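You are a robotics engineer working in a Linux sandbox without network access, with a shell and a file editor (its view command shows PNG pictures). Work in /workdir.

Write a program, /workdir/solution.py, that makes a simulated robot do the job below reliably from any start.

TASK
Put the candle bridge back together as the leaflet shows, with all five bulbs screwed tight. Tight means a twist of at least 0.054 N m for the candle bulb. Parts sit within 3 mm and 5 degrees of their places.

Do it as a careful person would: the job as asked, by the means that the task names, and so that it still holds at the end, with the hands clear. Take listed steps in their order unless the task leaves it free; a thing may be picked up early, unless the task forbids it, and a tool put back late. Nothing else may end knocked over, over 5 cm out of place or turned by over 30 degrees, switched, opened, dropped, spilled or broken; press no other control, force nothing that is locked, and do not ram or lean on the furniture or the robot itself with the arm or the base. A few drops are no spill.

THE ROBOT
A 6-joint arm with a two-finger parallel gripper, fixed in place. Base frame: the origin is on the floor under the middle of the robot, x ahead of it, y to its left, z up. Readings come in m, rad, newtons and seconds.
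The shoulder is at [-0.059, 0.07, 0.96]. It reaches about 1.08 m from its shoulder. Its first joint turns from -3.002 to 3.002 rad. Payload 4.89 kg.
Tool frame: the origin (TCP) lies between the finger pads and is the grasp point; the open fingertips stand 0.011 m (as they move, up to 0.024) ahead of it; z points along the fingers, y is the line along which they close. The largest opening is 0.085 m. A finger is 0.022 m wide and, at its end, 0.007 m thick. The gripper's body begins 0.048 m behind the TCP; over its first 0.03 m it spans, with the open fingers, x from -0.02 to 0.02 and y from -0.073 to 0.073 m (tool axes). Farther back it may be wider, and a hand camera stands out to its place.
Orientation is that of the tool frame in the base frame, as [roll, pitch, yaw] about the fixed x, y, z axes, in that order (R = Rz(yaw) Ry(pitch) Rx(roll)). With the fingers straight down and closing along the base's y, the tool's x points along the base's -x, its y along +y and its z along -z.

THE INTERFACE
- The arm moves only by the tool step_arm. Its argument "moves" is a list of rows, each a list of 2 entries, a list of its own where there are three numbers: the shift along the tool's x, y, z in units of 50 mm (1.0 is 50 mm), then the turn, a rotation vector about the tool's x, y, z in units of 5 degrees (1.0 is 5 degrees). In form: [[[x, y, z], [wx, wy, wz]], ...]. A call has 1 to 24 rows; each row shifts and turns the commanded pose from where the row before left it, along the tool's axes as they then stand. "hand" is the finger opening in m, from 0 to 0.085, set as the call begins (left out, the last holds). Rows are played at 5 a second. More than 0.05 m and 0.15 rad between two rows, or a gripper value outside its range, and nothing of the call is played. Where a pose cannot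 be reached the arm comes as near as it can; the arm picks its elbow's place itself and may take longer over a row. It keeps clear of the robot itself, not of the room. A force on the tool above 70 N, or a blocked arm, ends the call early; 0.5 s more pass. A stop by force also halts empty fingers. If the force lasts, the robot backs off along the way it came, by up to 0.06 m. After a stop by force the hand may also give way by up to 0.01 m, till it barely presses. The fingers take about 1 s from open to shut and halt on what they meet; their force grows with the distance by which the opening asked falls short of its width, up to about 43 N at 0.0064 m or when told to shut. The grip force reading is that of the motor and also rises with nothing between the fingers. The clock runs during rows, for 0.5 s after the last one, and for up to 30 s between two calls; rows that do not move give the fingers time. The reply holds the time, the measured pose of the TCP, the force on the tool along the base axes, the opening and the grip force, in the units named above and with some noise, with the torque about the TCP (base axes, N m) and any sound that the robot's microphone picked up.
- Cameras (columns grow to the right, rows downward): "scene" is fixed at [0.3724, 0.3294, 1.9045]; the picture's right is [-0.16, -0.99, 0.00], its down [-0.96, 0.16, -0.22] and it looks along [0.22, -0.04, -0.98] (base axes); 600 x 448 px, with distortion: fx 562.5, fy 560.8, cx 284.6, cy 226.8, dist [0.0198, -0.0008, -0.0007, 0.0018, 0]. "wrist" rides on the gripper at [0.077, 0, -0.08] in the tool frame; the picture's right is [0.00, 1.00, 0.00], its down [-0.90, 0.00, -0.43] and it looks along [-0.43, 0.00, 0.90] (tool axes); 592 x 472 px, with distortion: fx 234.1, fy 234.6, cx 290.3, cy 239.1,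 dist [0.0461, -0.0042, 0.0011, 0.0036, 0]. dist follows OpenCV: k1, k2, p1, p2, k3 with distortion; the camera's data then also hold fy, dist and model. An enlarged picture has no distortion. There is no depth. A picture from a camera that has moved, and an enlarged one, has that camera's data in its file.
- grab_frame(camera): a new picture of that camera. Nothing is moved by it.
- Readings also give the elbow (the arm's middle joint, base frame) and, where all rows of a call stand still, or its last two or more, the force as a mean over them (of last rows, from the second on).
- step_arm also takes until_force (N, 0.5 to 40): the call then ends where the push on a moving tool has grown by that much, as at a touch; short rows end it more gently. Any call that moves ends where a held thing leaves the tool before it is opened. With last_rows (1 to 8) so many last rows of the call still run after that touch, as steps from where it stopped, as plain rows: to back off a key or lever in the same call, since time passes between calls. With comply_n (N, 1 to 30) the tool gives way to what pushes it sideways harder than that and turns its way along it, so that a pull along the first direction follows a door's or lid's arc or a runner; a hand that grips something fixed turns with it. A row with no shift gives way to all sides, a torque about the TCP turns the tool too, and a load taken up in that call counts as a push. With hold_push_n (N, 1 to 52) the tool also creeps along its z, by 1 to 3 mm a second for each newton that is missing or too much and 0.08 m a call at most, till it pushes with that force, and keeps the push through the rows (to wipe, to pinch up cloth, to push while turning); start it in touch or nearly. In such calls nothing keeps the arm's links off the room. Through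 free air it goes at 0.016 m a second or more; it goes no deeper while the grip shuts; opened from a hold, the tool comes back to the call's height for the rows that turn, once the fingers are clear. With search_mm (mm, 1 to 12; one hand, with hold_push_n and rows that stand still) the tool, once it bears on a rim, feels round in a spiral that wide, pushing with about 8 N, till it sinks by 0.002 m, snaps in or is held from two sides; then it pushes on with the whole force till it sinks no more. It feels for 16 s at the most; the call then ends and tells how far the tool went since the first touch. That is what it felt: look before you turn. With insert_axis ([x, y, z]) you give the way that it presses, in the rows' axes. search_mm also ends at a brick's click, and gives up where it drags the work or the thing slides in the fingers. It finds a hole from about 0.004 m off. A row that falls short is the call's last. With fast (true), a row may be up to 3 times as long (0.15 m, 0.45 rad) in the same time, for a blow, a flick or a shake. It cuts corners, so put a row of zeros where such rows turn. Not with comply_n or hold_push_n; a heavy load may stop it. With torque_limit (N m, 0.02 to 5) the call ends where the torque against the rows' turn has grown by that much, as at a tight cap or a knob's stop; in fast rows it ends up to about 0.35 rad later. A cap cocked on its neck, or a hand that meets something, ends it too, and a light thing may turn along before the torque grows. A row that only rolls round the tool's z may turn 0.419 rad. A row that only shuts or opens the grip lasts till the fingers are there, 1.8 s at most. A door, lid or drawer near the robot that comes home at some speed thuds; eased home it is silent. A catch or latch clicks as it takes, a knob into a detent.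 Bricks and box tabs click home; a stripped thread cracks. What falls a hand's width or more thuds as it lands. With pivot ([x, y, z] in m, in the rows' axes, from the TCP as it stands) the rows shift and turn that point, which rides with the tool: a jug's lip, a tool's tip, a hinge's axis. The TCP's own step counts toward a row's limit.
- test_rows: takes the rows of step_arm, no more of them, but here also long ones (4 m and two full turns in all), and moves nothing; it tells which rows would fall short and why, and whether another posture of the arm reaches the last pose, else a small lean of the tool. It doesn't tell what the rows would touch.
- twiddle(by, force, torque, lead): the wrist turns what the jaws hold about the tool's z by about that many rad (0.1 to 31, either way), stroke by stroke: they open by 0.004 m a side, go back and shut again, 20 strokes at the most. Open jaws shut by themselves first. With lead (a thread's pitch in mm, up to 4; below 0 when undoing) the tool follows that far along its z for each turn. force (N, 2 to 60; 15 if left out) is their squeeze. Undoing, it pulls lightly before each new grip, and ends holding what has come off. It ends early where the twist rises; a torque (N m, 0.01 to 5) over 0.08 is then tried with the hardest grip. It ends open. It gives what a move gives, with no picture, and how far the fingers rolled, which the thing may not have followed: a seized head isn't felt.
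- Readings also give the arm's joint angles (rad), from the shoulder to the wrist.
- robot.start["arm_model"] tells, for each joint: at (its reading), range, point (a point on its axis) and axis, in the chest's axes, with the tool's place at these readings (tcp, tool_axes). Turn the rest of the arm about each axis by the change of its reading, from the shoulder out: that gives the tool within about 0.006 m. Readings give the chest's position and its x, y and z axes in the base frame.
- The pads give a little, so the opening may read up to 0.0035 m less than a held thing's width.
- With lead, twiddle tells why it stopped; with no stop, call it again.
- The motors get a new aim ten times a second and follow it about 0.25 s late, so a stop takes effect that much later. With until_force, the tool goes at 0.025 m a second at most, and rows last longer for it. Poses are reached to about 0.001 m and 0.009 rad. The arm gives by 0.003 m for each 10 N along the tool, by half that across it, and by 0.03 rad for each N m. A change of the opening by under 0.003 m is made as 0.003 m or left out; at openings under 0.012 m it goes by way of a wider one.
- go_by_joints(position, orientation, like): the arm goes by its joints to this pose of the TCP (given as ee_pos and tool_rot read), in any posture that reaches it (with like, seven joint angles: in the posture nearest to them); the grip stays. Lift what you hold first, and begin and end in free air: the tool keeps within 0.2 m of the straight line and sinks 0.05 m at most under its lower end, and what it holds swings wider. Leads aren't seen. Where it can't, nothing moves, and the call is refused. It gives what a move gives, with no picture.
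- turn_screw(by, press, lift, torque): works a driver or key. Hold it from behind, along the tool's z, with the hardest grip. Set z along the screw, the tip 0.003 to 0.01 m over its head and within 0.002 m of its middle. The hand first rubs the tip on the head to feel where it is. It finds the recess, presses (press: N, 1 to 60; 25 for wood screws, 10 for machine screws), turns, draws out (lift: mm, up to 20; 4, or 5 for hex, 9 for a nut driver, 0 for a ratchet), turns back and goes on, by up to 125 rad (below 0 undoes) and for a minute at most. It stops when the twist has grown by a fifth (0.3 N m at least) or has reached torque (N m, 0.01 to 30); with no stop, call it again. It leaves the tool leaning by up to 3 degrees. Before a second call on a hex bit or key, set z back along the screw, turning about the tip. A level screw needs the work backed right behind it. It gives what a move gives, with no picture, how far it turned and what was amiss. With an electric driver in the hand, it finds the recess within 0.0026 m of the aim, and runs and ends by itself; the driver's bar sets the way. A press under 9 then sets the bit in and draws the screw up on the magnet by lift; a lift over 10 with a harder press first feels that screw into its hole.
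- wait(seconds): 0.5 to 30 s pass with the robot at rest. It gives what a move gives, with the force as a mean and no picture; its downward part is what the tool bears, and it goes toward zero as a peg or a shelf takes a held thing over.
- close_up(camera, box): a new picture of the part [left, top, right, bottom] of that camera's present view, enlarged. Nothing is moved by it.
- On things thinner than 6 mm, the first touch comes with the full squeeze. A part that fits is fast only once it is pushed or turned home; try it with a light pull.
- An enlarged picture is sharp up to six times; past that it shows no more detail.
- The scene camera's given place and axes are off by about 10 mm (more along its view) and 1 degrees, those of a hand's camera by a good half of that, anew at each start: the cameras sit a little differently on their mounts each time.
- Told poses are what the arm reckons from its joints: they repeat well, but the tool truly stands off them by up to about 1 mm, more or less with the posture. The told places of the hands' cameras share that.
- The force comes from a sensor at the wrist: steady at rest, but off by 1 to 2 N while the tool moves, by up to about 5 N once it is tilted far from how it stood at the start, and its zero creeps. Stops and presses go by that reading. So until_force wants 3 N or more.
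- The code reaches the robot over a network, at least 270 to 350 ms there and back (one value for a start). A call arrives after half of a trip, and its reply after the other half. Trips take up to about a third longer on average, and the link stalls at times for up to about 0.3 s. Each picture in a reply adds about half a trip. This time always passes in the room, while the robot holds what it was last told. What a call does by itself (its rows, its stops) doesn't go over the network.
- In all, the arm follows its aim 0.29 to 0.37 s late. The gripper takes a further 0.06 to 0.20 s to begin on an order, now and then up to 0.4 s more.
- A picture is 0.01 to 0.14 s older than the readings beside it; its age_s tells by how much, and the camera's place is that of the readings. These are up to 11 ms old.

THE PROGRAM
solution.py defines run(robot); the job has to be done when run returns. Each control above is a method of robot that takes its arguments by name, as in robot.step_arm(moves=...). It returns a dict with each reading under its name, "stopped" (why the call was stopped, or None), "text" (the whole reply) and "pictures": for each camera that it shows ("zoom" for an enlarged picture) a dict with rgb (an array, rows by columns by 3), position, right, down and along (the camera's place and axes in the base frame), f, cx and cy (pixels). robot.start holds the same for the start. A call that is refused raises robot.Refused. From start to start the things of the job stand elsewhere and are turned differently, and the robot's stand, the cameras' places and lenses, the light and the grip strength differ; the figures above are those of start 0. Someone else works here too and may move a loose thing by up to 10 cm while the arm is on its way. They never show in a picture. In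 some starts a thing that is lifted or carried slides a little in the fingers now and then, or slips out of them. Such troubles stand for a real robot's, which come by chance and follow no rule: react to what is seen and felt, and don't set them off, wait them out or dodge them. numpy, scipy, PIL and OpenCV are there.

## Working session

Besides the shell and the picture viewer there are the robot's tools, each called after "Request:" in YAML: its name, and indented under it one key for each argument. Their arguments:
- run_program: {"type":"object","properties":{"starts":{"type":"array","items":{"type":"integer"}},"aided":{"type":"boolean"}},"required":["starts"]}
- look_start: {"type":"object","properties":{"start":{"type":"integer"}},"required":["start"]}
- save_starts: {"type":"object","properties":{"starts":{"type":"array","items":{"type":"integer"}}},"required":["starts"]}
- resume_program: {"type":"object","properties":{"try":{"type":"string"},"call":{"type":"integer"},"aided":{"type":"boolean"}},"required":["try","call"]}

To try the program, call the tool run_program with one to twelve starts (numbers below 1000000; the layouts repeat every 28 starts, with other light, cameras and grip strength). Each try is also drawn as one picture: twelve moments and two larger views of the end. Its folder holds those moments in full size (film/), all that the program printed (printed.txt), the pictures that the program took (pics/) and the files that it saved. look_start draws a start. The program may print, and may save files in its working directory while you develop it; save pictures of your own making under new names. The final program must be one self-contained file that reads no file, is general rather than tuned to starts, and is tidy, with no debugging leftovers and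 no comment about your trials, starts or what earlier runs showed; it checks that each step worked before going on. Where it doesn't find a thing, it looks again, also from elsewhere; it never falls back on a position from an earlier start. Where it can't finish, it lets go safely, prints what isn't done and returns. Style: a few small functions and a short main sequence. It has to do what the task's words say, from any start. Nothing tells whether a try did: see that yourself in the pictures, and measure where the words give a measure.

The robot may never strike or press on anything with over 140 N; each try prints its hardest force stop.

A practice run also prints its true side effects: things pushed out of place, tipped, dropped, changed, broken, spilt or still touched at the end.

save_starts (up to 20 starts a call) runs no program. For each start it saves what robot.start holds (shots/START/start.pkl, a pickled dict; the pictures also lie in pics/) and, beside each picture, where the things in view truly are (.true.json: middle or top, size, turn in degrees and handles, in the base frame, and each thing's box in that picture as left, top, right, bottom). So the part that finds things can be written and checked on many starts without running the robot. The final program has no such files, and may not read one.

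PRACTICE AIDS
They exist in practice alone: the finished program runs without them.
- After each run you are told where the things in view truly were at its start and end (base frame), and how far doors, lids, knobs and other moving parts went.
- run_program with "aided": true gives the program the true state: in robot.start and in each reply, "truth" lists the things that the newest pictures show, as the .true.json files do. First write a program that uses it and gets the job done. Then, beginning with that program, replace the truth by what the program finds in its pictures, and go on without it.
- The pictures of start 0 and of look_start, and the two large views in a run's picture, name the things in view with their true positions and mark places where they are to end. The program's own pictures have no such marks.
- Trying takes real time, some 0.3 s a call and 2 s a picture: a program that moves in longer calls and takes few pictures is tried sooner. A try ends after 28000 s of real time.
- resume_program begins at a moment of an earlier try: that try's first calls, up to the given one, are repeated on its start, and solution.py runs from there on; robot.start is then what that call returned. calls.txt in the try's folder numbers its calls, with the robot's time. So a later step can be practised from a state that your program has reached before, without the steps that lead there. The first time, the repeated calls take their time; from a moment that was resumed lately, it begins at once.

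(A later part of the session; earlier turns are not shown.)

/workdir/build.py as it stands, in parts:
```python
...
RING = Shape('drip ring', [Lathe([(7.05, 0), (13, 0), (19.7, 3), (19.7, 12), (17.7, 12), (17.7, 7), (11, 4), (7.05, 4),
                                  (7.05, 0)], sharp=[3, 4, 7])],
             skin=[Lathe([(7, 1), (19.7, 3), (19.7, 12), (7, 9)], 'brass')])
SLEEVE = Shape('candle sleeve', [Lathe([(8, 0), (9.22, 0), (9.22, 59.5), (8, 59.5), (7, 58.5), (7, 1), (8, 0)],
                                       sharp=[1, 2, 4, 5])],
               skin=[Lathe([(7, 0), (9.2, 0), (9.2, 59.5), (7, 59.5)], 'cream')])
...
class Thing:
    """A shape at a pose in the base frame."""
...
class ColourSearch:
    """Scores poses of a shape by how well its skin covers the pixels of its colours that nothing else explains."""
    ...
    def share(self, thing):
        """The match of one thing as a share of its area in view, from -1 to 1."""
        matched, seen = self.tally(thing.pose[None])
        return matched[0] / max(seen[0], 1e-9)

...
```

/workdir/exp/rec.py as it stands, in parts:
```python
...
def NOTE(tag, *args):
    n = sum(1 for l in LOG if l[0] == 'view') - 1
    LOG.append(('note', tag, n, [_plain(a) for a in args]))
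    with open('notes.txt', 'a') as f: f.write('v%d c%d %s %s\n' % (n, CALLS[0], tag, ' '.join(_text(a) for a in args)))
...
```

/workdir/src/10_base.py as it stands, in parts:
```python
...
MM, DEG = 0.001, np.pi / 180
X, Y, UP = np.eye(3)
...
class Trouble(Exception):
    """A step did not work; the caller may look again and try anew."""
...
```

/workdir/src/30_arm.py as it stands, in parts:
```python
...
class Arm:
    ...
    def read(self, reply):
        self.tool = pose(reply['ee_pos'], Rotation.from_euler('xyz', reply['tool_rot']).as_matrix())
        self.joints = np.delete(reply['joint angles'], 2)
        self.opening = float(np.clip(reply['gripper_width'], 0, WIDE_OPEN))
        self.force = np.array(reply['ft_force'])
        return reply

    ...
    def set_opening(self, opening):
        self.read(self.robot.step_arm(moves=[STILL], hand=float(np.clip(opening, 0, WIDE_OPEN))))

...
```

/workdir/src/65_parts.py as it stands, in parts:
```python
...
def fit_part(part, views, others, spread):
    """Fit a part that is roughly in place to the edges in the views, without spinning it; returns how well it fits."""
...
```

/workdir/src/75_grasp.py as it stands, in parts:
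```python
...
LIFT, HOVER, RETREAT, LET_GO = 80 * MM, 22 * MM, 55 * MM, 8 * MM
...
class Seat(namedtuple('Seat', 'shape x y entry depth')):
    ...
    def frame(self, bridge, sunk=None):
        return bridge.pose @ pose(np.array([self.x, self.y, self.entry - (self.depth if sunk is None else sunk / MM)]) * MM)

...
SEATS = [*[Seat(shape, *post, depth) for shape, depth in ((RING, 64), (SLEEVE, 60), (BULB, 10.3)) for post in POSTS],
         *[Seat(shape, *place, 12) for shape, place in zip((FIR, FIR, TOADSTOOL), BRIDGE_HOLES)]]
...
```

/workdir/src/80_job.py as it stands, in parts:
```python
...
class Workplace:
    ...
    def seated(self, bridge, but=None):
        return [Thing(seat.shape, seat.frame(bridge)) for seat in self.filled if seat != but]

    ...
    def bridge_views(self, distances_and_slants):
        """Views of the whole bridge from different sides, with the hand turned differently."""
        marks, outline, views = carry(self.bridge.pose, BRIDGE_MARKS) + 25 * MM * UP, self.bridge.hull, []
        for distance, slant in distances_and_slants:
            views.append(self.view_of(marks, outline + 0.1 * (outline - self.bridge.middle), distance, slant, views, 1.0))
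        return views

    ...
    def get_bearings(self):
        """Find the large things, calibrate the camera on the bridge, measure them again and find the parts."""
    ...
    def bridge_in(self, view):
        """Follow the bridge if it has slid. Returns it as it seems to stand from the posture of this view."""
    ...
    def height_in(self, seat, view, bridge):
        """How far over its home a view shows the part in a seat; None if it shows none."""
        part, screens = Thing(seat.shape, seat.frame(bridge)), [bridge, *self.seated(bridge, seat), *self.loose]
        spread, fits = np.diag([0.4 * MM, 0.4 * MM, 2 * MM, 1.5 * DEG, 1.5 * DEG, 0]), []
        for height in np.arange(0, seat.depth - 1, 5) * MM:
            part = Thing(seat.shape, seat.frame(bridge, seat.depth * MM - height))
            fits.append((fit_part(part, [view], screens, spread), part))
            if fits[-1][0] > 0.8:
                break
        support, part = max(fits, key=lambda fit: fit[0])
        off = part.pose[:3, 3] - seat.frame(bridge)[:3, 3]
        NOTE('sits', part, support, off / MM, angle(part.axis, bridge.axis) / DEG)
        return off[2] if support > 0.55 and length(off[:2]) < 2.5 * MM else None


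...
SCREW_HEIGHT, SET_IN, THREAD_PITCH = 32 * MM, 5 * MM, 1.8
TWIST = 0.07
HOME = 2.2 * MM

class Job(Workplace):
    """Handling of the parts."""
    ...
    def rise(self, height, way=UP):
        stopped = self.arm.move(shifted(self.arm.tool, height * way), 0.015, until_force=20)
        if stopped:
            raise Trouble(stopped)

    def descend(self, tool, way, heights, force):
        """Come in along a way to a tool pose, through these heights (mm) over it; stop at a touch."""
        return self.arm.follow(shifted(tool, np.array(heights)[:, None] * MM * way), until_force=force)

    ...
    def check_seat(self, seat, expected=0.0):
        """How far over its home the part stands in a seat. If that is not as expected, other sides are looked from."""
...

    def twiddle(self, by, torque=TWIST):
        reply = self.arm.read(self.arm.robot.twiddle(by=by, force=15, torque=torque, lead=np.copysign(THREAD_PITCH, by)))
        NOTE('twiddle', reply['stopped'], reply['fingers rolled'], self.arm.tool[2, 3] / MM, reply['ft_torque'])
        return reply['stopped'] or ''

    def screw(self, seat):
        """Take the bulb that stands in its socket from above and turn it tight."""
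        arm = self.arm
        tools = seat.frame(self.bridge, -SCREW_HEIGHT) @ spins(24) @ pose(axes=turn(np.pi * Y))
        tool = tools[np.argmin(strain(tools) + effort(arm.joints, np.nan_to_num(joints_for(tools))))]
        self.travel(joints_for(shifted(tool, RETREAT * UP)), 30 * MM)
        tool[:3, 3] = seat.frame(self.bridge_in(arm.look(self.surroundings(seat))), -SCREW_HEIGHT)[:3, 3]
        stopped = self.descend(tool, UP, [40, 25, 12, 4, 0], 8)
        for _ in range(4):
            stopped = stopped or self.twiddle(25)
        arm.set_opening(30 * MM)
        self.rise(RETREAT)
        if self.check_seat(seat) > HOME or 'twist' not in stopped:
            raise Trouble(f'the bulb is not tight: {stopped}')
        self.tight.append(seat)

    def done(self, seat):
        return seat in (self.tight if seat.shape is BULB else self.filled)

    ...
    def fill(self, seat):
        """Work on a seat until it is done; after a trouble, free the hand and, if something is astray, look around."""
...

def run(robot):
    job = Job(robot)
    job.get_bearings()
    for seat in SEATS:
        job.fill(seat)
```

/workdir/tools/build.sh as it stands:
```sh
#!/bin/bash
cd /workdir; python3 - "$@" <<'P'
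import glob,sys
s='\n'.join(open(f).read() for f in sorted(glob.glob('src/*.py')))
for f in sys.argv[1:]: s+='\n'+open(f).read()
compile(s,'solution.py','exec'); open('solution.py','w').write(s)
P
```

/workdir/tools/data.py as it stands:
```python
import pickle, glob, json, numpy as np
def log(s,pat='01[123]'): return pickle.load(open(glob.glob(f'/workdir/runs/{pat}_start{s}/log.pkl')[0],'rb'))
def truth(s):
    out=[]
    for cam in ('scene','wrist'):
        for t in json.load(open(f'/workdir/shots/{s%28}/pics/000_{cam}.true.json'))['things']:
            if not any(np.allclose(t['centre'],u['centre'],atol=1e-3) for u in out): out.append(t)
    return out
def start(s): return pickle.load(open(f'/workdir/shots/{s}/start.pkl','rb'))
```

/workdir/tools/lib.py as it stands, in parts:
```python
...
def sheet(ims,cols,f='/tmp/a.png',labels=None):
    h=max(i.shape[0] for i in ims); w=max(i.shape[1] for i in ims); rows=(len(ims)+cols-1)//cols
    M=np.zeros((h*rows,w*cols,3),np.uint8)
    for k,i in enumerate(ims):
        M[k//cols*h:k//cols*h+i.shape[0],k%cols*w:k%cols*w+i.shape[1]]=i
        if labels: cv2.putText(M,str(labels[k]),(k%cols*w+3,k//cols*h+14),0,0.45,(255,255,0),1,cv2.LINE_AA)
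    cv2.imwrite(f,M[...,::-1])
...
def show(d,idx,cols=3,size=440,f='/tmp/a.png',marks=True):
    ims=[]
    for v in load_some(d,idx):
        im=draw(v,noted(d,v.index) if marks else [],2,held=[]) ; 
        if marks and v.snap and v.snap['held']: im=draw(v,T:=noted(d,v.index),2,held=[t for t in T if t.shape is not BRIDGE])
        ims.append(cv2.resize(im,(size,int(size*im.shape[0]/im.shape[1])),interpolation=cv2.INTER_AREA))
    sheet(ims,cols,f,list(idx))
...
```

```bash
cd /workdir; python3 - <<'P'
def sub(f,a,b):
    s=open(f).read(); assert s.count(a)==1,(f,a,s.count(a)); open(f,'w').write(s.replace(a,b))
def between(f,a,b,new):
    s=open(f).read(); i=s.index(a); j=s.index(b,i) if b else len(s); open(f,'w').write(s[:i]+new+s[j:])
f='src/80_job.py'
sub(f,"TWIST = 0.07\nHOME = 2.2 * MM","TWIST = 0.13\nHOME = 2.8 * MM")
between(f,"    def twiddle(self","    def screw",'''    def turn_tight(self):
        """Turn the bulb between the fingers until it has resisted the twist twice running; tells if it did."""
        stops = 0
        for _ in range(6):
            reply = self.arm.read(self.arm.robot.twiddle(by=25, force=15, torque=TWIST, lead=THREAD_PITCH))
            NOTE('twiddle', reply['stopped'], reply['fingers rolled'], self.arm.tool[2, 3] / MM)
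            if reply['stopped'] and 'twist' not in reply['stopped'] and 'too hard' not in reply['stopped']:
                return False
            stops = stops + 1 if reply['stopped'] else 0
            if stops == 2:
                return True
        return False

''')
between(f,"        stopped = self.descend(tool, UP, [40, 25, 12, 4, 0], 8)","    def done",'''        tight = not self.descend(tool, UP, [40, 25, 12, 4, 0], 8) and self.turn_tight()
        arm.set_opening(30 * MM)
        self.rise(RETREAT)
        if self.check_seat(seat) > HOME or not tight:
            raise Trouble('the bulb is not tight yet')
        self.tight.append(seat)

''')
sub(f,'''        part, screens = Thing(seat.shape, seat.frame(bridge)), [bridge, *self.seated(bridge, seat), *self.loose]
''','''        screens, search = [bridge, *self.seated(bridge, seat), *self.loose], ColourSearch(seat.shape, [view])
''')
sub(f,'''            fits.append((fit_part(part, [view], screens, spread), part))
            if fits[-1][0] > 0.8:''','''            fits.append((fit_part(part, [view], screens, spread) + 0.2 * search.share(part), part))
            if fits[-1][0] > 0.8:''')
between(f,"def run(robot):",None,'''    def look_over(self):
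        """Step back and see that the parts which stand free are all still in their seats."""
        views = self.bridge_views([(0.3, 40), (0.3, 40)])
        bridges = [self.bridge_in(view) for view in views]
        for seat in [seat for seat in self.filled if seat.shape not in (RING, SLEEVE)]:
            if not any(abs(self.height_in(seat, *pair) or 1) < HOME for pair in zip(views, bridges)):
                self.check_seat(seat)


def run(robot):
    job = Job(robot)
    job.get_bearings()
    for seat in SEATS:
        job.fill(seat)
    job.look_over()
''')
P
tools/build.sh exp/rec.py; cat > tools/sum.sh <<'E'
#!/bin/bash
# summary of a batch: tools/sum.sh RUN
cd /workdir; for d in runs/$1_start*; do echo "== $d $(grep -c ' insert ' $d/notes.txt) ins $(grep -c ' feel ' $d/notes.txt) feel $(grep -c ' aside ' $d/notes.txt) aside $(grep -c ' survey ' $d/notes.txt) surveys"; grep -E " (PRINT|CRASH|sweep) " $d/notes.txt | cut -c1-${2:-170}; done
E
chmod +x tools/sum.sh
```

```text
(no output)
```

Request:
run_program:
  starts: [1,10,20,9]

```text
start 1: the program ran to its end; ended at 1783 s after 478 calls; force stops 0; side effects: none; picture: runs/023_start1/film.png
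truly, at the start (base frame, m): candle bridge middle [0.584, 0.247, 0.821], turned -88.0 degrees; drip ring middle [0.554, 0.591, 0.758], turned -42.0 degrees; candle sleeve middle [0.377, 0.459, 0.77], turned 116.0 degrees; drip ring middle [0.688, 0.61, 0.752], turned 127.0 degrees; candle sleeve middle [0.72, 0.528, 0.77], turned -48.0 degrees; drip ring middle [0.709, 0.332, 0.746], turned -135.0 degrees; candle sleeve middle [0.757, 0.498, 0.77], turned 176.0 degrees; drip ring middle [0.456, 0.284, 0.746], turned 47.0 degrees; candle sleeve middle [0.398, 0.36, 0.77], turned 160.0 degrees; drip ring middle [0.446, 0.715, 0.746], turned -123.0 degrees; candle sleeve middle [0.458, 0.658, 0.77], turned 180.0 degrees; fir tree middle [0.459, 0.108, 0.777], turned -110.0 degrees; toadstool middle [0.416, -0.157, 0.754], turned -169.0 degrees; fir tree middle [0.687, 0.239, 0.777], turned 66.0 degrees; candle bulb middle [0.45, 0.2, 0.748], turned -107.0 degrees; candle bulb middle [0.695, -0.118, 0.748], turned 103.0 degrees
truly, at the end (base frame, m): candle bridge middle [0.583, 0.248, 0.821], turned -88.0 degrees; drip ring middle [0.615, 0.179, 0.818], turned -37.0 degrees; candle sleeve middle [0.609, 0.389, 0.819], turned 100.0 degrees; drip ring middle [0.612, 0.249, 0.845], turned -154.0 degrees; candle sleeve middle [0.615, 0.179, 0.846], turned -52.0 degrees; drip ring middle [0.608, 0.389, 0.791], turned -133.0 degrees; candle sleeve middle [0.612, 0.249, 0.873], turned 179.0 degrees; drip ring middle [0.617, 0.109, 0.791], turned 27.0 degrees; candle sleeve middle [0.617, 0.109, 0.819], turned 158.0 degrees; drip ring middle [0.611, 0.318, 0.818], turned -154.0 degrees; candle sleeve middle [0.61, 0.318, 0.846], turned 175.0 degrees; fir tree middle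 [0.548, 0.352, 0.785], turned 31.0 degrees; toadstool middle [0.551, 0.247, 0.776], turned -75.0 degrees; fir tree middle [0.554, 0.141, 0.785], turned -159.0 degrees; candle bulb middle [0.609, 0.389, 0.864], turned 81.0 degrees; candle bulb middle [0.611, 0.319, 0.891], turned 71.0 degrees
drip ring at +0 mm: the drip ring is not seen in the fingers
drip ring at +0 mm: a move was refused: row 1 steps farther than a row can; nothing moved
real 1733 cpu 50 calls 478

start 10: the program ran to its end; ended at 1920 s after 525 calls; force stops 0; side effects: none; picture: runs/023_start10/film.png
truly, at the start (base frame, m): candle bridge middle [0.608, 0.179, 0.821], turned -169.0 degrees; drip ring middle [0.547, 0.45, 0.746], turned 36.0 degrees; candle sleeve middle [0.631, 0.381, 0.77], turned 160.0 degrees; drip ring middle [0.856, 0.692, 0.746], turned -44.0 degrees; candle sleeve middle [0.778, 0.371, 0.77], turned 148.0 degrees; drip ring middle [0.882, 0.572, 0.746], turned 93.0 degrees; candle sleeve middle [0.57, 0.666, 0.77], turned -148.0 degrees; drip ring middle [0.491, 0.696, 0.746], turned 148.0 degrees; candle sleeve middle [0.617, 0.639, 0.782], turned 41.0 degrees; drip ring middle [0.809, 0.618, 0.746], turned -117.0 degrees; candle sleeve middle [0.792, 0.315, 0.77], turned -30.0 degrees; fir tree middle [0.515, -0.045, 0.787], turned -90.0 degrees; toadstool middle [0.436, -0.071, 0.768], turned 78.0 degrees; candle bulb middle [0.494, -0.099, 0.748], turned 165.0 degrees; candle bulb middle [0.415, -0.01, 0.748], turned -79.0 degrees; candle bulb middle [0.768, -0.035, 0.748], turned 97.0 degrees
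truly, at the end (base frame, m): candle bridge middle [0.608, 0.177, 0.821], turned -169.0 degrees; drip ring middle [0.545, 0.134, 0.818], turned 133.0 degrees; candle sleeve middle [0.751, 0.173, 0.819], turned 162.0 degrees; drip ring middle [0.475, 0.121, 0.791], turned -130.0 degrees; candle sleeve middle [0.544, 0.134, 0.846], turned 144.0 degrees; drip ring middle [0.613, 0.147, 0.845], turned 125.0 degrees; candle sleeve middle [0.682, 0.16, 0.846], turned -149.0 degrees; drip ring middle [0.682, 0.16, 0.818], turned 139.0 degrees; candle sleeve middle [0.476, 0.121, 0.819], turned 39.0 degrees; drip ring middle [0.751, 0.173, 0.791], turned -144.0 degrees; candle sleeve middle [0.613, 0.147, 0.873], turned -29.0 degrees; fir tree middle [0.499, 0.189, 0.785], turned -5.0 degrees; toadstool middle [0.602, 0.208, 0.776], turned 125.0 degrees; fir tree middle [0.705, 0.228, 0.785], turned 24.0 degrees; candle bulb middle [0.544, 0.134, 0.891], turned -52.0 degrees; candle bulb middle [0.476, 0.121, 0.864], turned 105.0 degrees
drip ring at +140 mm: a move was refused: row 1 steps farther than a row can; nothing moved
drip ring at -70 mm: the fingers did not get hold of the drip ring
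candle bulb at +0 mm: the candle bulb is not where it was
candle bulb at +0 mm: no candle bulb is in view
candle bulb at +0 mm: the candle bulb is not where it was
real 1818 cpu 70 calls 525

start 20: the program ran to its end; ended at 1491 s after 464 calls; force stops 0; side effects: none; picture: runs/023_start20/film.png
truly, at the start (base frame, m): candle bridge middle [0.23, 0.645, 0.821], turned 180.0 degrees; drip ring middle [0.661, 0.749, 0.746], turned 15.0 degrees; candle sleeve middle [0.434, 0.772, 0.782], turned -157.0 degrees; drip ring middle [0.243, 0.864, 0.746], turned 11.0 degrees; candle sleeve middle [0.654, 0.554, 0.77], turned 138.0 degrees; drip ring middle [0.435, 0.542, 0.758], turned 147.0 degrees; candle sleeve middle [0.441, 0.882, 0.77], turned -67.0 degrees; drip ring middle [0.342, 0.797, 0.746], turned -41.0 degrees; candle sleeve middle [0.38, 0.505, 0.77], turned -89.0 degrees; drip ring middle [0.251, 0.525, 0.746], turned 67.0 degrees; candle sleeve middle [0.609, 0.531, 0.77], turned -127.0 degrees; fir tree middle [-0.085, 0.878, 0.777], turned -57.0 degrees; toadstool middle [0.269, 0.799, 0.768], turned 135.0 degrees; fir tree middle [-0.159, 0.59, 0.755], turned 4.0 degrees; candle bulb middle [0.029, 0.594, 0.748], turned 83.0 degrees; candle bulb middle [-0.116, 0.547, 0.748], turned 5.0 degrees
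truly, at the end (base frame, m): candle bridge middle [0.229, 0.645, 0.821], turned -180.0 degrees; drip ring middle [0.16, 0.615, 0.818], turned 6.0 degrees; candle sleeve middle [0.37, 0.615, 0.819], turned -151.0 degrees; drip ring middle [0.3, 0.616, 0.818], turned 84.0 degrees; candle sleeve middle [0.159, 0.615, 0.846], turned 141.0 degrees; drip ring middle [0.23, 0.615, 0.845], turned 145.0 degrees; candle sleeve middle [0.089, 0.615, 0.819], turned -70.0 degrees; drip ring middle [0.09, 0.615, 0.791], turned -31.0 degrees; candle sleeve middle [0.299, 0.615, 0.846], turned -90.0 degrees; drip ring middle [0.37, 0.615, 0.791], turned 80.0 degrees; candle sleeve middle [0.23, 0.615, 0.873], turned -131.0 degrees; fir tree middle [-0.085, 0.878, 0.777], turned -57.0 degrees; toadstool middle [0.269, 0.799, 0.768], turned 135.0 degrees; fir tree middle [-0.159, 0.59, 0.755], turned 4.0 degrees; candle bulb middle [0.029, 0.594, 0.748], turned 83.0 degrees; candle bulb middle [0.614, 0.389, 0.748], turned 135.0 degrees
candle bulb at -70 mm: no clear way for the arm
candle bulb at -70 mm: no clear way for the arm
Traceback (most recent call last):
  File "solution.py", line 1963, in run
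    try: main(_Counted(robot))
         ~~~~^^^^^^^^^^^^^^^^^
  File "solution.py", line 1903, in run
    job.fill(seat)
    ~~~~~~~~^^^^^^
  File "solution.py", line 1887, in fill
    raise Trouble(f'giving up on the {seat}')
<run_path>.Trouble: giving up on the candle bulb at -70 mm
real 1232 cpu 96 calls 464

start 9: the program ran to its end; ended at 1643 s after 442 calls; force stops 0; side effects: none; picture: runs/023_start9/film.png
truly, at the start (base frame, m): candle bridge middle [0.605, 0.28, 0.821], turned -90.0 degrees; drip ring middle [0.388, 0.523, 0.746], turned 93.0 degrees; candle sleeve middle [0.571, 0.697, 0.77], turned 32.0 degrees; drip ring middle [0.77, 0.606, 0.746], turned -170.0 degrees; candle sleeve middle [0.583, 0.599, 0.782], turned 126.0 degrees; drip ring middle [0.707, 0.329, 0.746], turned 145.0 degrees; candle sleeve middle [0.729, 0.472, 0.77], turned -57.0 degrees; drip ring middle [0.635, 0.584, 0.758], turned 115.0 degrees; candle sleeve middle [0.382, 0.451, 0.77], turned -26.0 degrees; drip ring middle [0.467, 0.281, 0.746], turned -72.0 degrees; candle sleeve middle [0.504, 0.458, 0.749], turned 4.0 degrees; fir tree middle [0.783, 0.042, 0.755], turned -91.0 degrees; toadstool middle [0.483, 0.172, 0.768], turned -103.0 degrees; fir tree middle [0.637, -0.117, 0.764], turned 40.0 degrees; candle bulb middle [0.702, 0.18, 0.748], turned -129.0 degrees; candle bulb middle [0.488, 0.239, 0.748], turned -94.0 degrees
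truly, at the end (base frame, m): candle bridge middle [0.606, 0.281, 0.821], turned -90.0 degrees; drip ring middle [0.636, 0.211, 0.818], turned 5.0 degrees; candle sleeve middle [0.635, 0.35, 0.846], turned 33.0 degrees; drip ring middle [0.635, 0.421, 0.791], turned -165.0 degrees; candle sleeve middle [0.636, 0.211, 0.846], turned 122.0 degrees; drip ring middle [0.636, 0.14, 0.791], turned 118.0 degrees; candle sleeve middle [0.635, 0.421, 0.819], turned -60.0 degrees; drip ring middle [0.635, 0.281, 0.845], turned 120.0 degrees; candle sleeve middle [0.636, 0.141, 0.819], turned -23.0 degrees; drip ring middle [0.635, 0.351, 0.818], turned -74.0 degrees; candle sleeve middle [0.636, 0.28, 0.873], turned 22.0 degrees; fir tree middle [0.573, 0.386, 0.785], turned -51.0 degrees; toadstool middle [0.573, 0.281, 0.776], turned 148.0 degrees; fir tree middle [0.574, 0.176, 0.785], turned 105.0 degrees; candle bulb middle [0.636, 0.211, 0.891], turned -145.0 degrees; candle bulb middle [0.635, 0.421, 0.864], turned 103.0 degrees
real 1676 cpu 45 calls 442
```

```bash
cd /workdir; tools/sum.sh 023; grep -nE -B4 -A3 "PRINT" runs/023_start1/notes.txt | cut -c1-200 | head -30; tail -42 runs/023_start20/notes.txt | cut -c1-230 | grep -v " bridge \| slid "
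```

```text
== runs/023_start1 18 ins 1 feel 4 aside 0 surveys
v44 c120 PRINT drip ring at +0 mm: the drip ring is not seen in the fingers
v49 c140 PRINT drip ring at +0 mm: a move was refused: row 1 steps farther than a row can; nothing moved
== runs/023_start10 18 ins 2 feel 4 aside 1 surveys
v25 c65 PRINT drip ring at +140 mm: a move was refused: row 1 steps farther than a row can; nothing moved
v34 c100 PRINT drip ring at -70 mm: the fingers did not get hold of the drip ring
v111 c337 sweep stopped in row 9: FORCE (53.48 0.23 0.72) (83.00 -0.11 0.00) (-0.80 0.50 -0.60)
v124 c388 sweep None (183.50 -0.82 -0.01) (183.00 -0.02 0.00) (-0.30 -1.00 0.30)
v126 c394 PRINT candle bulb at +0 mm: the candle bulb is not where it was
v126 c394 PRINT candle bulb at +0 mm: no candle bulb is in view
v136 c416 PRINT candle bulb at +0 mm: the candle bulb is not where it was
v138 c423 sweep stopped in row 12: FORCE (82.94 -0.93 -0.29) (183.00 -0.34 0.00) (0.20 -1.40 2.10)
== runs/023_start20 12 ins 0 feel 14 aside 0 surveys
v98 c292 PRINT candle bulb at -70 mm: no clear way for the arm
v127 c422 PRINT candle bulb at -70 mm: no clear way for the arm
v136 c464 CRASH Traceback (most recent call last):
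== runs/023_start9 18 ins 2 feel 3 aside 0 surveys
51-v42 c112 plan cost 2.2 tilt 15/10 w 39.4+5.0
52-v43 c114 pre <ring [689 610 753] t20> 0.57 (1.09 0.96 0.00)
53-v43 c116 grip None 0.73 39.50 39.40 (0.10 0.10 -0.60)
54-v44 c120 held <ring [613 248 931] t3> (0.39 0.37 0.25 0.26) (-0.20 0.04 -0.14) 3.48
55:v44 c120 PRINT drip ring at +0 mm: the drip ring is not seen in the fingers
56-v44 c123 aside <ring [803 -23 746] t0> stopped in row 8: FORCE (-0.16 -0.64 5.63) (0.60 0.30 -0.10)
57-v46 c129 inspect <ring [803 -23 746] t0> [<ring [804 -25 746] t0>] []
58-v46 c129 plan cost 1.4 tilt 0/0 w 39.4+5.0
--
60-v47 c134 grip None 0.37 39.10 39.40 (0.50 0.40 -0.10)
61-v48 c138 held <ring [614 248 932] t0> (0.88 0.83 0.75 0.76) (0.23 0.56 -0.25) 0.51
62-v49 c139 slid (0.89) (0.34 -0.19 0.00)
63-v49 c139 bridge <bridge [584 247 823] t0>
64:v49 c140 PRINT drip ring at +0 mm: a move was refused: row 1 steps farther than a row can; nothing moved
65-v49 c143 aside <ring [803 -23 746] t0> None (0.28 0.79 0.32) (0.10 -0.40 -0.20)
66-v51 c149 inspect <ring [803 -23 746] t0> [<ring [803 -22 747] t0>] []
67-v51 c149 plan cost 1.4 tilt 0/0 w 39.4+5.0
v115 c366 plan cost 1.0 tilt 1/91 w 50.0+5.0
v116 c368 pre <bulb [605 379 748] t90> 0.92 (0.04 0.06 0.00)
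v116 c370 grip None 0.72 50.50 50.00 (-0.50 -0.10 0.80)
v116 c374 aside <bulb [616 367 747] t90> None (-0.40 0.37 0.43) (0.30 0.40 3.10)
v118 c380 inspect <bulb [616 367 747] t90> [<bulb [610 374 747] t90>] []
v118 c380 plan cost 1.0 tilt 1/91 w 50.0+5.0
v119 c382 pre <bulb [609 374 747] t90> 0.92 (-0.39 0.32 0.00)
v119 c384 grip None 0.39 50.50 50.00 (-0.20 -0.40 2.80)
v119 c388 aside <bulb [616 367 747] t90> None (0.33 -0.45 0.46) (-0.30 0.40 -0.10)
v121 c394 inspect <bulb [616 367 747] t90> [<bulb [618 366 747] t90>] []
v121 c394 plan cost 0.4 tilt 0/90 w 50.0+5.0
v122 c396 pre <bulb [618 366 747] t90> 0.94 (0.02 0.04 0.00)
v122 c398 grip None 0.34 50.50 50.00 (-0.70 0.00 0.60)
v122 c402 aside <bulb [616 387 747] t90> stopped in row 10: FORCE (-0.29 -0.21 0.39) (-1.10 -0.10 1.80)
v124 c408 inspect <bulb [616 387 747] t90> [<bulb [605 398 747] t90>] []
v124 c408 plan cost 0.4 tilt 0/90 w 50.0+5.0
v125 c410 pre <bulb [605 398 747] t90> 0.93 (-0.34 0.11 0.00)
v125 c412 grip None 0.68 50.50 50.00 (-0.60 0.50 0.30)
v125 c416 aside <bulb [616 367 747] t90> None (-0.62 -0.59 0.27) (-0.80 -0.10 0.70)
v127 c422 inspect <bulb [616 367 747] t90> [<bulb [628 353 747] t90>] []
v127 c422 plan cost 4.6 tilt 50/40 w 15.2+5.0
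v127 c422 PRINT candle bulb at -70 mm: no clear way for the arm
v129 c426 inspect <bulb [628 353 747] t90> [<bulb [628 353 747] t90>] []
v129 c426 plan cost 0.4 tilt 0/90 w 50.0+5.0
v130 c428 pre <bulb [628 353 747] t90> 0.93 (-0.19 0.03 0.00)
v130 c430 grip None 0.77 50.50 50.00 (-1.00 0.20 0.70)
v130 c434 aside <bulb [616 387 747] t90> None (-0.44 0.16 0.04) (-0.70 0.10 0.80)
v132 c440 inspect <bulb [616 387 747] t90> [<bulb [617 386 747] t91>] []
v132 c440 plan cost 0.4 tilt 1/90 w 50.0+5.0
v133 c442 pre <bulb [617 386 747] t91> 0.95 (-0.16 -0.15 0.00)
v133 c444 grip None 0.81 50.50 50.00 (-0.90 -0.20 0.10)
v133 c448 aside <bulb [616 367 747] t90> stopped in row 10: FORCE (-0.33 -0.03 0.48) (-0.10 0.10 0.90)
v135 c454 inspect <bulb [616 367 747] t90> [<bulb [615 368 747] t90>] []
v135 c454 plan cost 0.9 tilt 0/90 w 50.0+5.0
v136 c456 pre <bulb [615 368 747] t90> 0.94 (-0.12 -0.03 0.00)
v136 c458 grip None 0.58 50.50 50.00 (-0.40 -0.20 0.70)
v136 c462 aside <bulb [616 387 747] t90> None (0.35 -0.19 0.07) (-0.60 0.10 0.60)
v136 c464 CRASH Traceback (most recent call last):
  File "solution.py", line 1963, in run
    try: main(_Counted(robot))
         ~~~~^^^^^^^^^^^^^^^^^
  File "solution.py", l
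```

View /workdir/runs/023_start1/film.png

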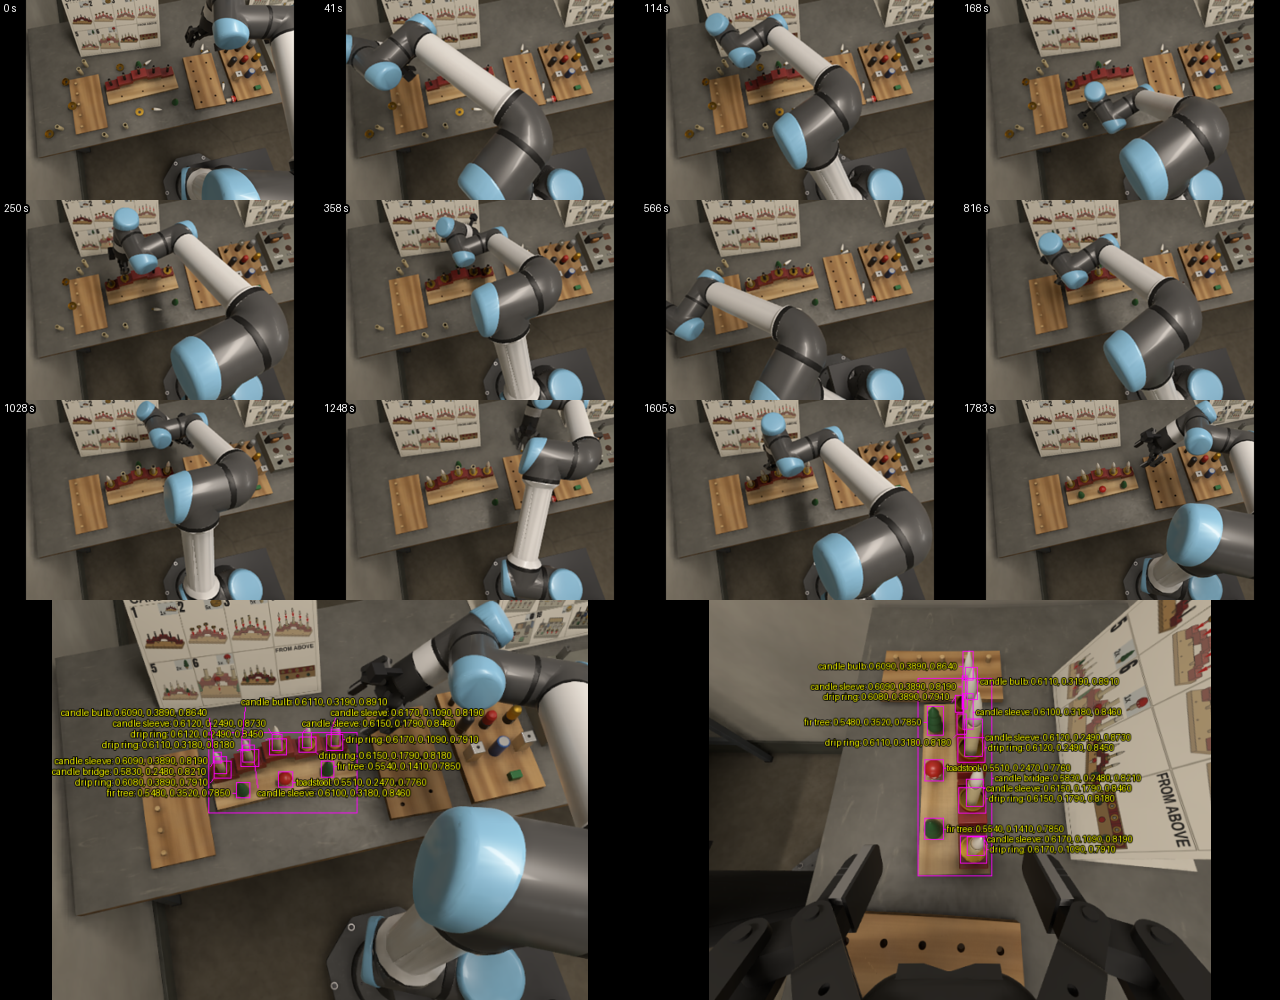

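```bash
cd /workdir; sed -n '/^v10[89] /,/^v145 /p' runs/023_start10/notes.txt | grep -v " bridge \| slid \| twiddle \| sits" | cut -c1-260; sed -n '/^v32 /,/^v37 /p' runs/023_start10/notes.txt | cut -c1-200;  sed -n '/^v9[0-9] /,/^v112 /p' runs/023_start20/notes.txt | grep -v " bridge \| slid \| twiddle \| sits" | cut -c1-200 | head -30; python3 - <<'P'
exec(open('/workdir/tools/lib.py').read())
ims=[]
for d,idx in (('023_start1',[41,42,44]),('023_start10',[110,112,123,125,135,137,139,34,35])):
    show(d,idx,len(idx),380); im=cv2.imread('/tmp/a.png')[...,::-1]; ims+=np.split(im,len(idx),1)
sheet(ims,4)
P
```

```text
v111 c334 inspect <bulb [493 -99 747] t90> [<tree [515 -45 788] t0> <toadstool [436 -71 768] t0> <bulb [494 -99 748] t90>] []
v111 c337 sweep stopped in row 9: FORCE (53.48 0.23 0.72) (83.00 -0.11 0.00) (-0.80 0.50 -0.60)
v113 c343 inspect <bulb [548 -99 748] t90> [<tree [515 -45 787] t0> <bulb [ 528 -110  746] t90>] []
v113 c343 plan cost 0.4 tilt 0/90 w 15.2+5.0
v114 c346 pre <bulb [ 528 -110  746] t90> 0.76 (-0.09 0.43 0.00)
v114 c348 grip None 0.35 14.80 15.20 (-0.90 -0.20 0.40)
v114 c352 aside <bulb [632 367 747] t90> None (0.28 -0.53 -0.19) (-0.50 0.10 0.10)
v116 c358 inspect <bulb [632 367 747] t90> [<bulb [633 366 748] t89>] []
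v116 c358 plan cost 2.4 tilt 39/50 w 15.2+5.0
v117 c360 pre <bulb [633 366 748] t89> 0.98 (0.18 0.06 0.00)
v117 c362 grip None 0.58 14.80 15.20 (0.00 -0.40 1.90)
v118 c367 held <bulb [545 136 924] t2> (0.80 0.75 0.68 0.68) (-0.02 -0.50 0.31) 1.97
v119 c369 insert stopped in row 9: FORCE 4.10 8.00 (0.07 -0.13) (0.20 2.80 -0.40)
v124 c384 inspect <bulb [ 633 -104  747] t90> [<bulb [ 634 -103  748] t90>] []
v124 c388 sweep None (183.50 -0.82 -0.01) (183.00 -0.02 0.00) (-0.30 -1.00 0.30)
v126 c394 inspect <bulb [ 817 -104  748] t90> [] []
v126 c394 PRINT candle bulb at +0 mm: the candle bulb is not where it was
v126 c394 PRINT candle bulb at +0 mm: no candle bulb is in view
v134 c411 survey False [<tree [823  -6 778] t0> <tree [515 -44 788] t1> <toadstool [435 -71 768] t1> <bulb [ 649 -122  748] t90> <bulb [1043  101  755] t118> <bulb [ 984 -325  747] t90>]
v136 c416 inspect <bulb [1043  101  755] t118> [] []
v136 c416 PRINT candle bulb at +0 mm: the candle bulb is not where it was
v138 c420 inspect <bulb [ 649 -122  748] t90> [<bulb [ 650 -122  748] t90>] []
v138 c423 sweep stopped in row 12: FORCE (82.94 -0.93 -0.29) (183.00 -0.34 0.00) (0.20 -1.40 2.10)
v140 c429 inspect <bulb [ 733 -123  748] t90> [<bulb [ 721 -115  748] t90>] []
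v140 c429 plan cost 3.1 tilt 10/80 w 15.2+2.5
v141 c432 pre <bulb [ 721 -115  748] t90> 0.91 (-0.16 -0.13 0.00)
v141 c434 grip None 0.61 14.80 15.20 (-0.40 -1.20 0.90)
v141 c439 aside <bulb [612 367 747] t90> None (-0.65 -0.19 0.54) (-0.80 -0.10 1.20)
v143 c445 inspect <bulb [612 367 747] t90> [<bulb [612 368 748] t89>] []
v143 c445 plan cost 2.5 tilt 39/50 w 15.2+5.0
v144 c448 pre <bulb [611 369 748] t89> 0.97 (-0.09 0.25 0.00)
v144 c450 grip None 0.50 15.10 15.20 (-1.10 0.50 -0.40)
v145 c454 held <bulb [614 148 950] t1> (0.96 0.91 0.84 0.84) (0.29 -0.04 -0.09) 1.33
v92 c262 inspect <bulb [-117  548  752] t95> [<tree [-159  590  755] t98> <bulb [-116  546  748] t90>] []
v92 c262 plan cost 2.9 tilt 0/90 w 49.0+5.0
v93 c265 pre <bulb [-117  546  748] t90> 0.91 (-0.23 -0.27 0.00)
v93 c267 grip None 0.95 50.00 49.00 (-0.70 0.10 2.70)
v93 c272 aside <bulb [616 367 747] t90> stopped in row 10: FORCE (-0.10 0.43 1.08) (-0.50 0.10 0.60)
v95 c278 inspect <bulb [616 367 747] t90> [<bulb [603 380 747] t90>] []
v95 c278 plan cost 0.4 tilt 0/90 w 15.2+5.0
v96 c280 pre <bulb [603 380 747] t90> 0.99 (0.16 0.30 0.00)
v96 c282 grip None 0.70 14.90 15.20 (-0.30 -0.10 0.80)
v96 c286 aside <bulb [616 367 747] t90> None (-0.17 0.27 0.24) (-0.30 0.50 0.30)
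v98 c292 inspect <bulb [616 367 747] t90> [<bulb [615 368 747] t89>] []
v98 c292 plan cost 4.3 tilt 59/30 w 15.2+5.0
v98 c292 PRINT candle bulb at -70 mm: no clear way for the arm
v100 c296 inspect <bulb [615 368 747] t89> [<bulb [615 368 747] t90>] []
v100 c296 plan cost 0.6 tilt 0/90 w 50.0+5.0
v101 c298 pre <bulb [615 368 747] t90> 0.94 (-0.06 -0.00 0.00)
v101 c300 grip None 0.64 50.50 50.00 (-0.20 0.10 0.90)
v101 c304 aside <bulb [616 367 747] t90> stopped in row 10: FORCE (-1.00 0.25 -0.14) (-0.50 0.30 0.50)
v103 c310 inspect <bulb [616 367 747] t90> [<bulb [615 368 747] t90>] []
v103 c310 plan cost 1.0 tilt 1/91 w 50.0+5.0
v104 c312 pre <bulb [615 368 747] t90> 0.93 (-0.23 -0.02 0.00)
v104 c314 grip None 0.96 50.50 50.00 (-0.30 0.40 0.10)
v104 c318 aside <bulb [616 367 747] t90> None (-0.15 -0.38 0.40) (-0.20 0.20 0.30)
v106 c324 inspect <bulb [616 367 747] t90> [<bulb [617 367 746] t90>] []
v106 c324 plan cost 0.5 tilt 0/90 w 50.0+5.0
v107 c326 pre <bulb [617 367 746] t90> 0.94 (0.09 0.16 0.00)
v107 c328 grip None 0.59 50.50 50.00 (-0.70 0.10 0.20)
v107 c332 aside <bulb [616 367 747] t90> None (-0.08 0.05 0.37) (-0.30 0.30 0.60)
v109 c338 inspect <bulb [616 367 747] t90> [<bulb [618 366 747] t90>] []
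v109 c338 plan cost 0.4 tilt 0/90 w 50.0+5.0
```

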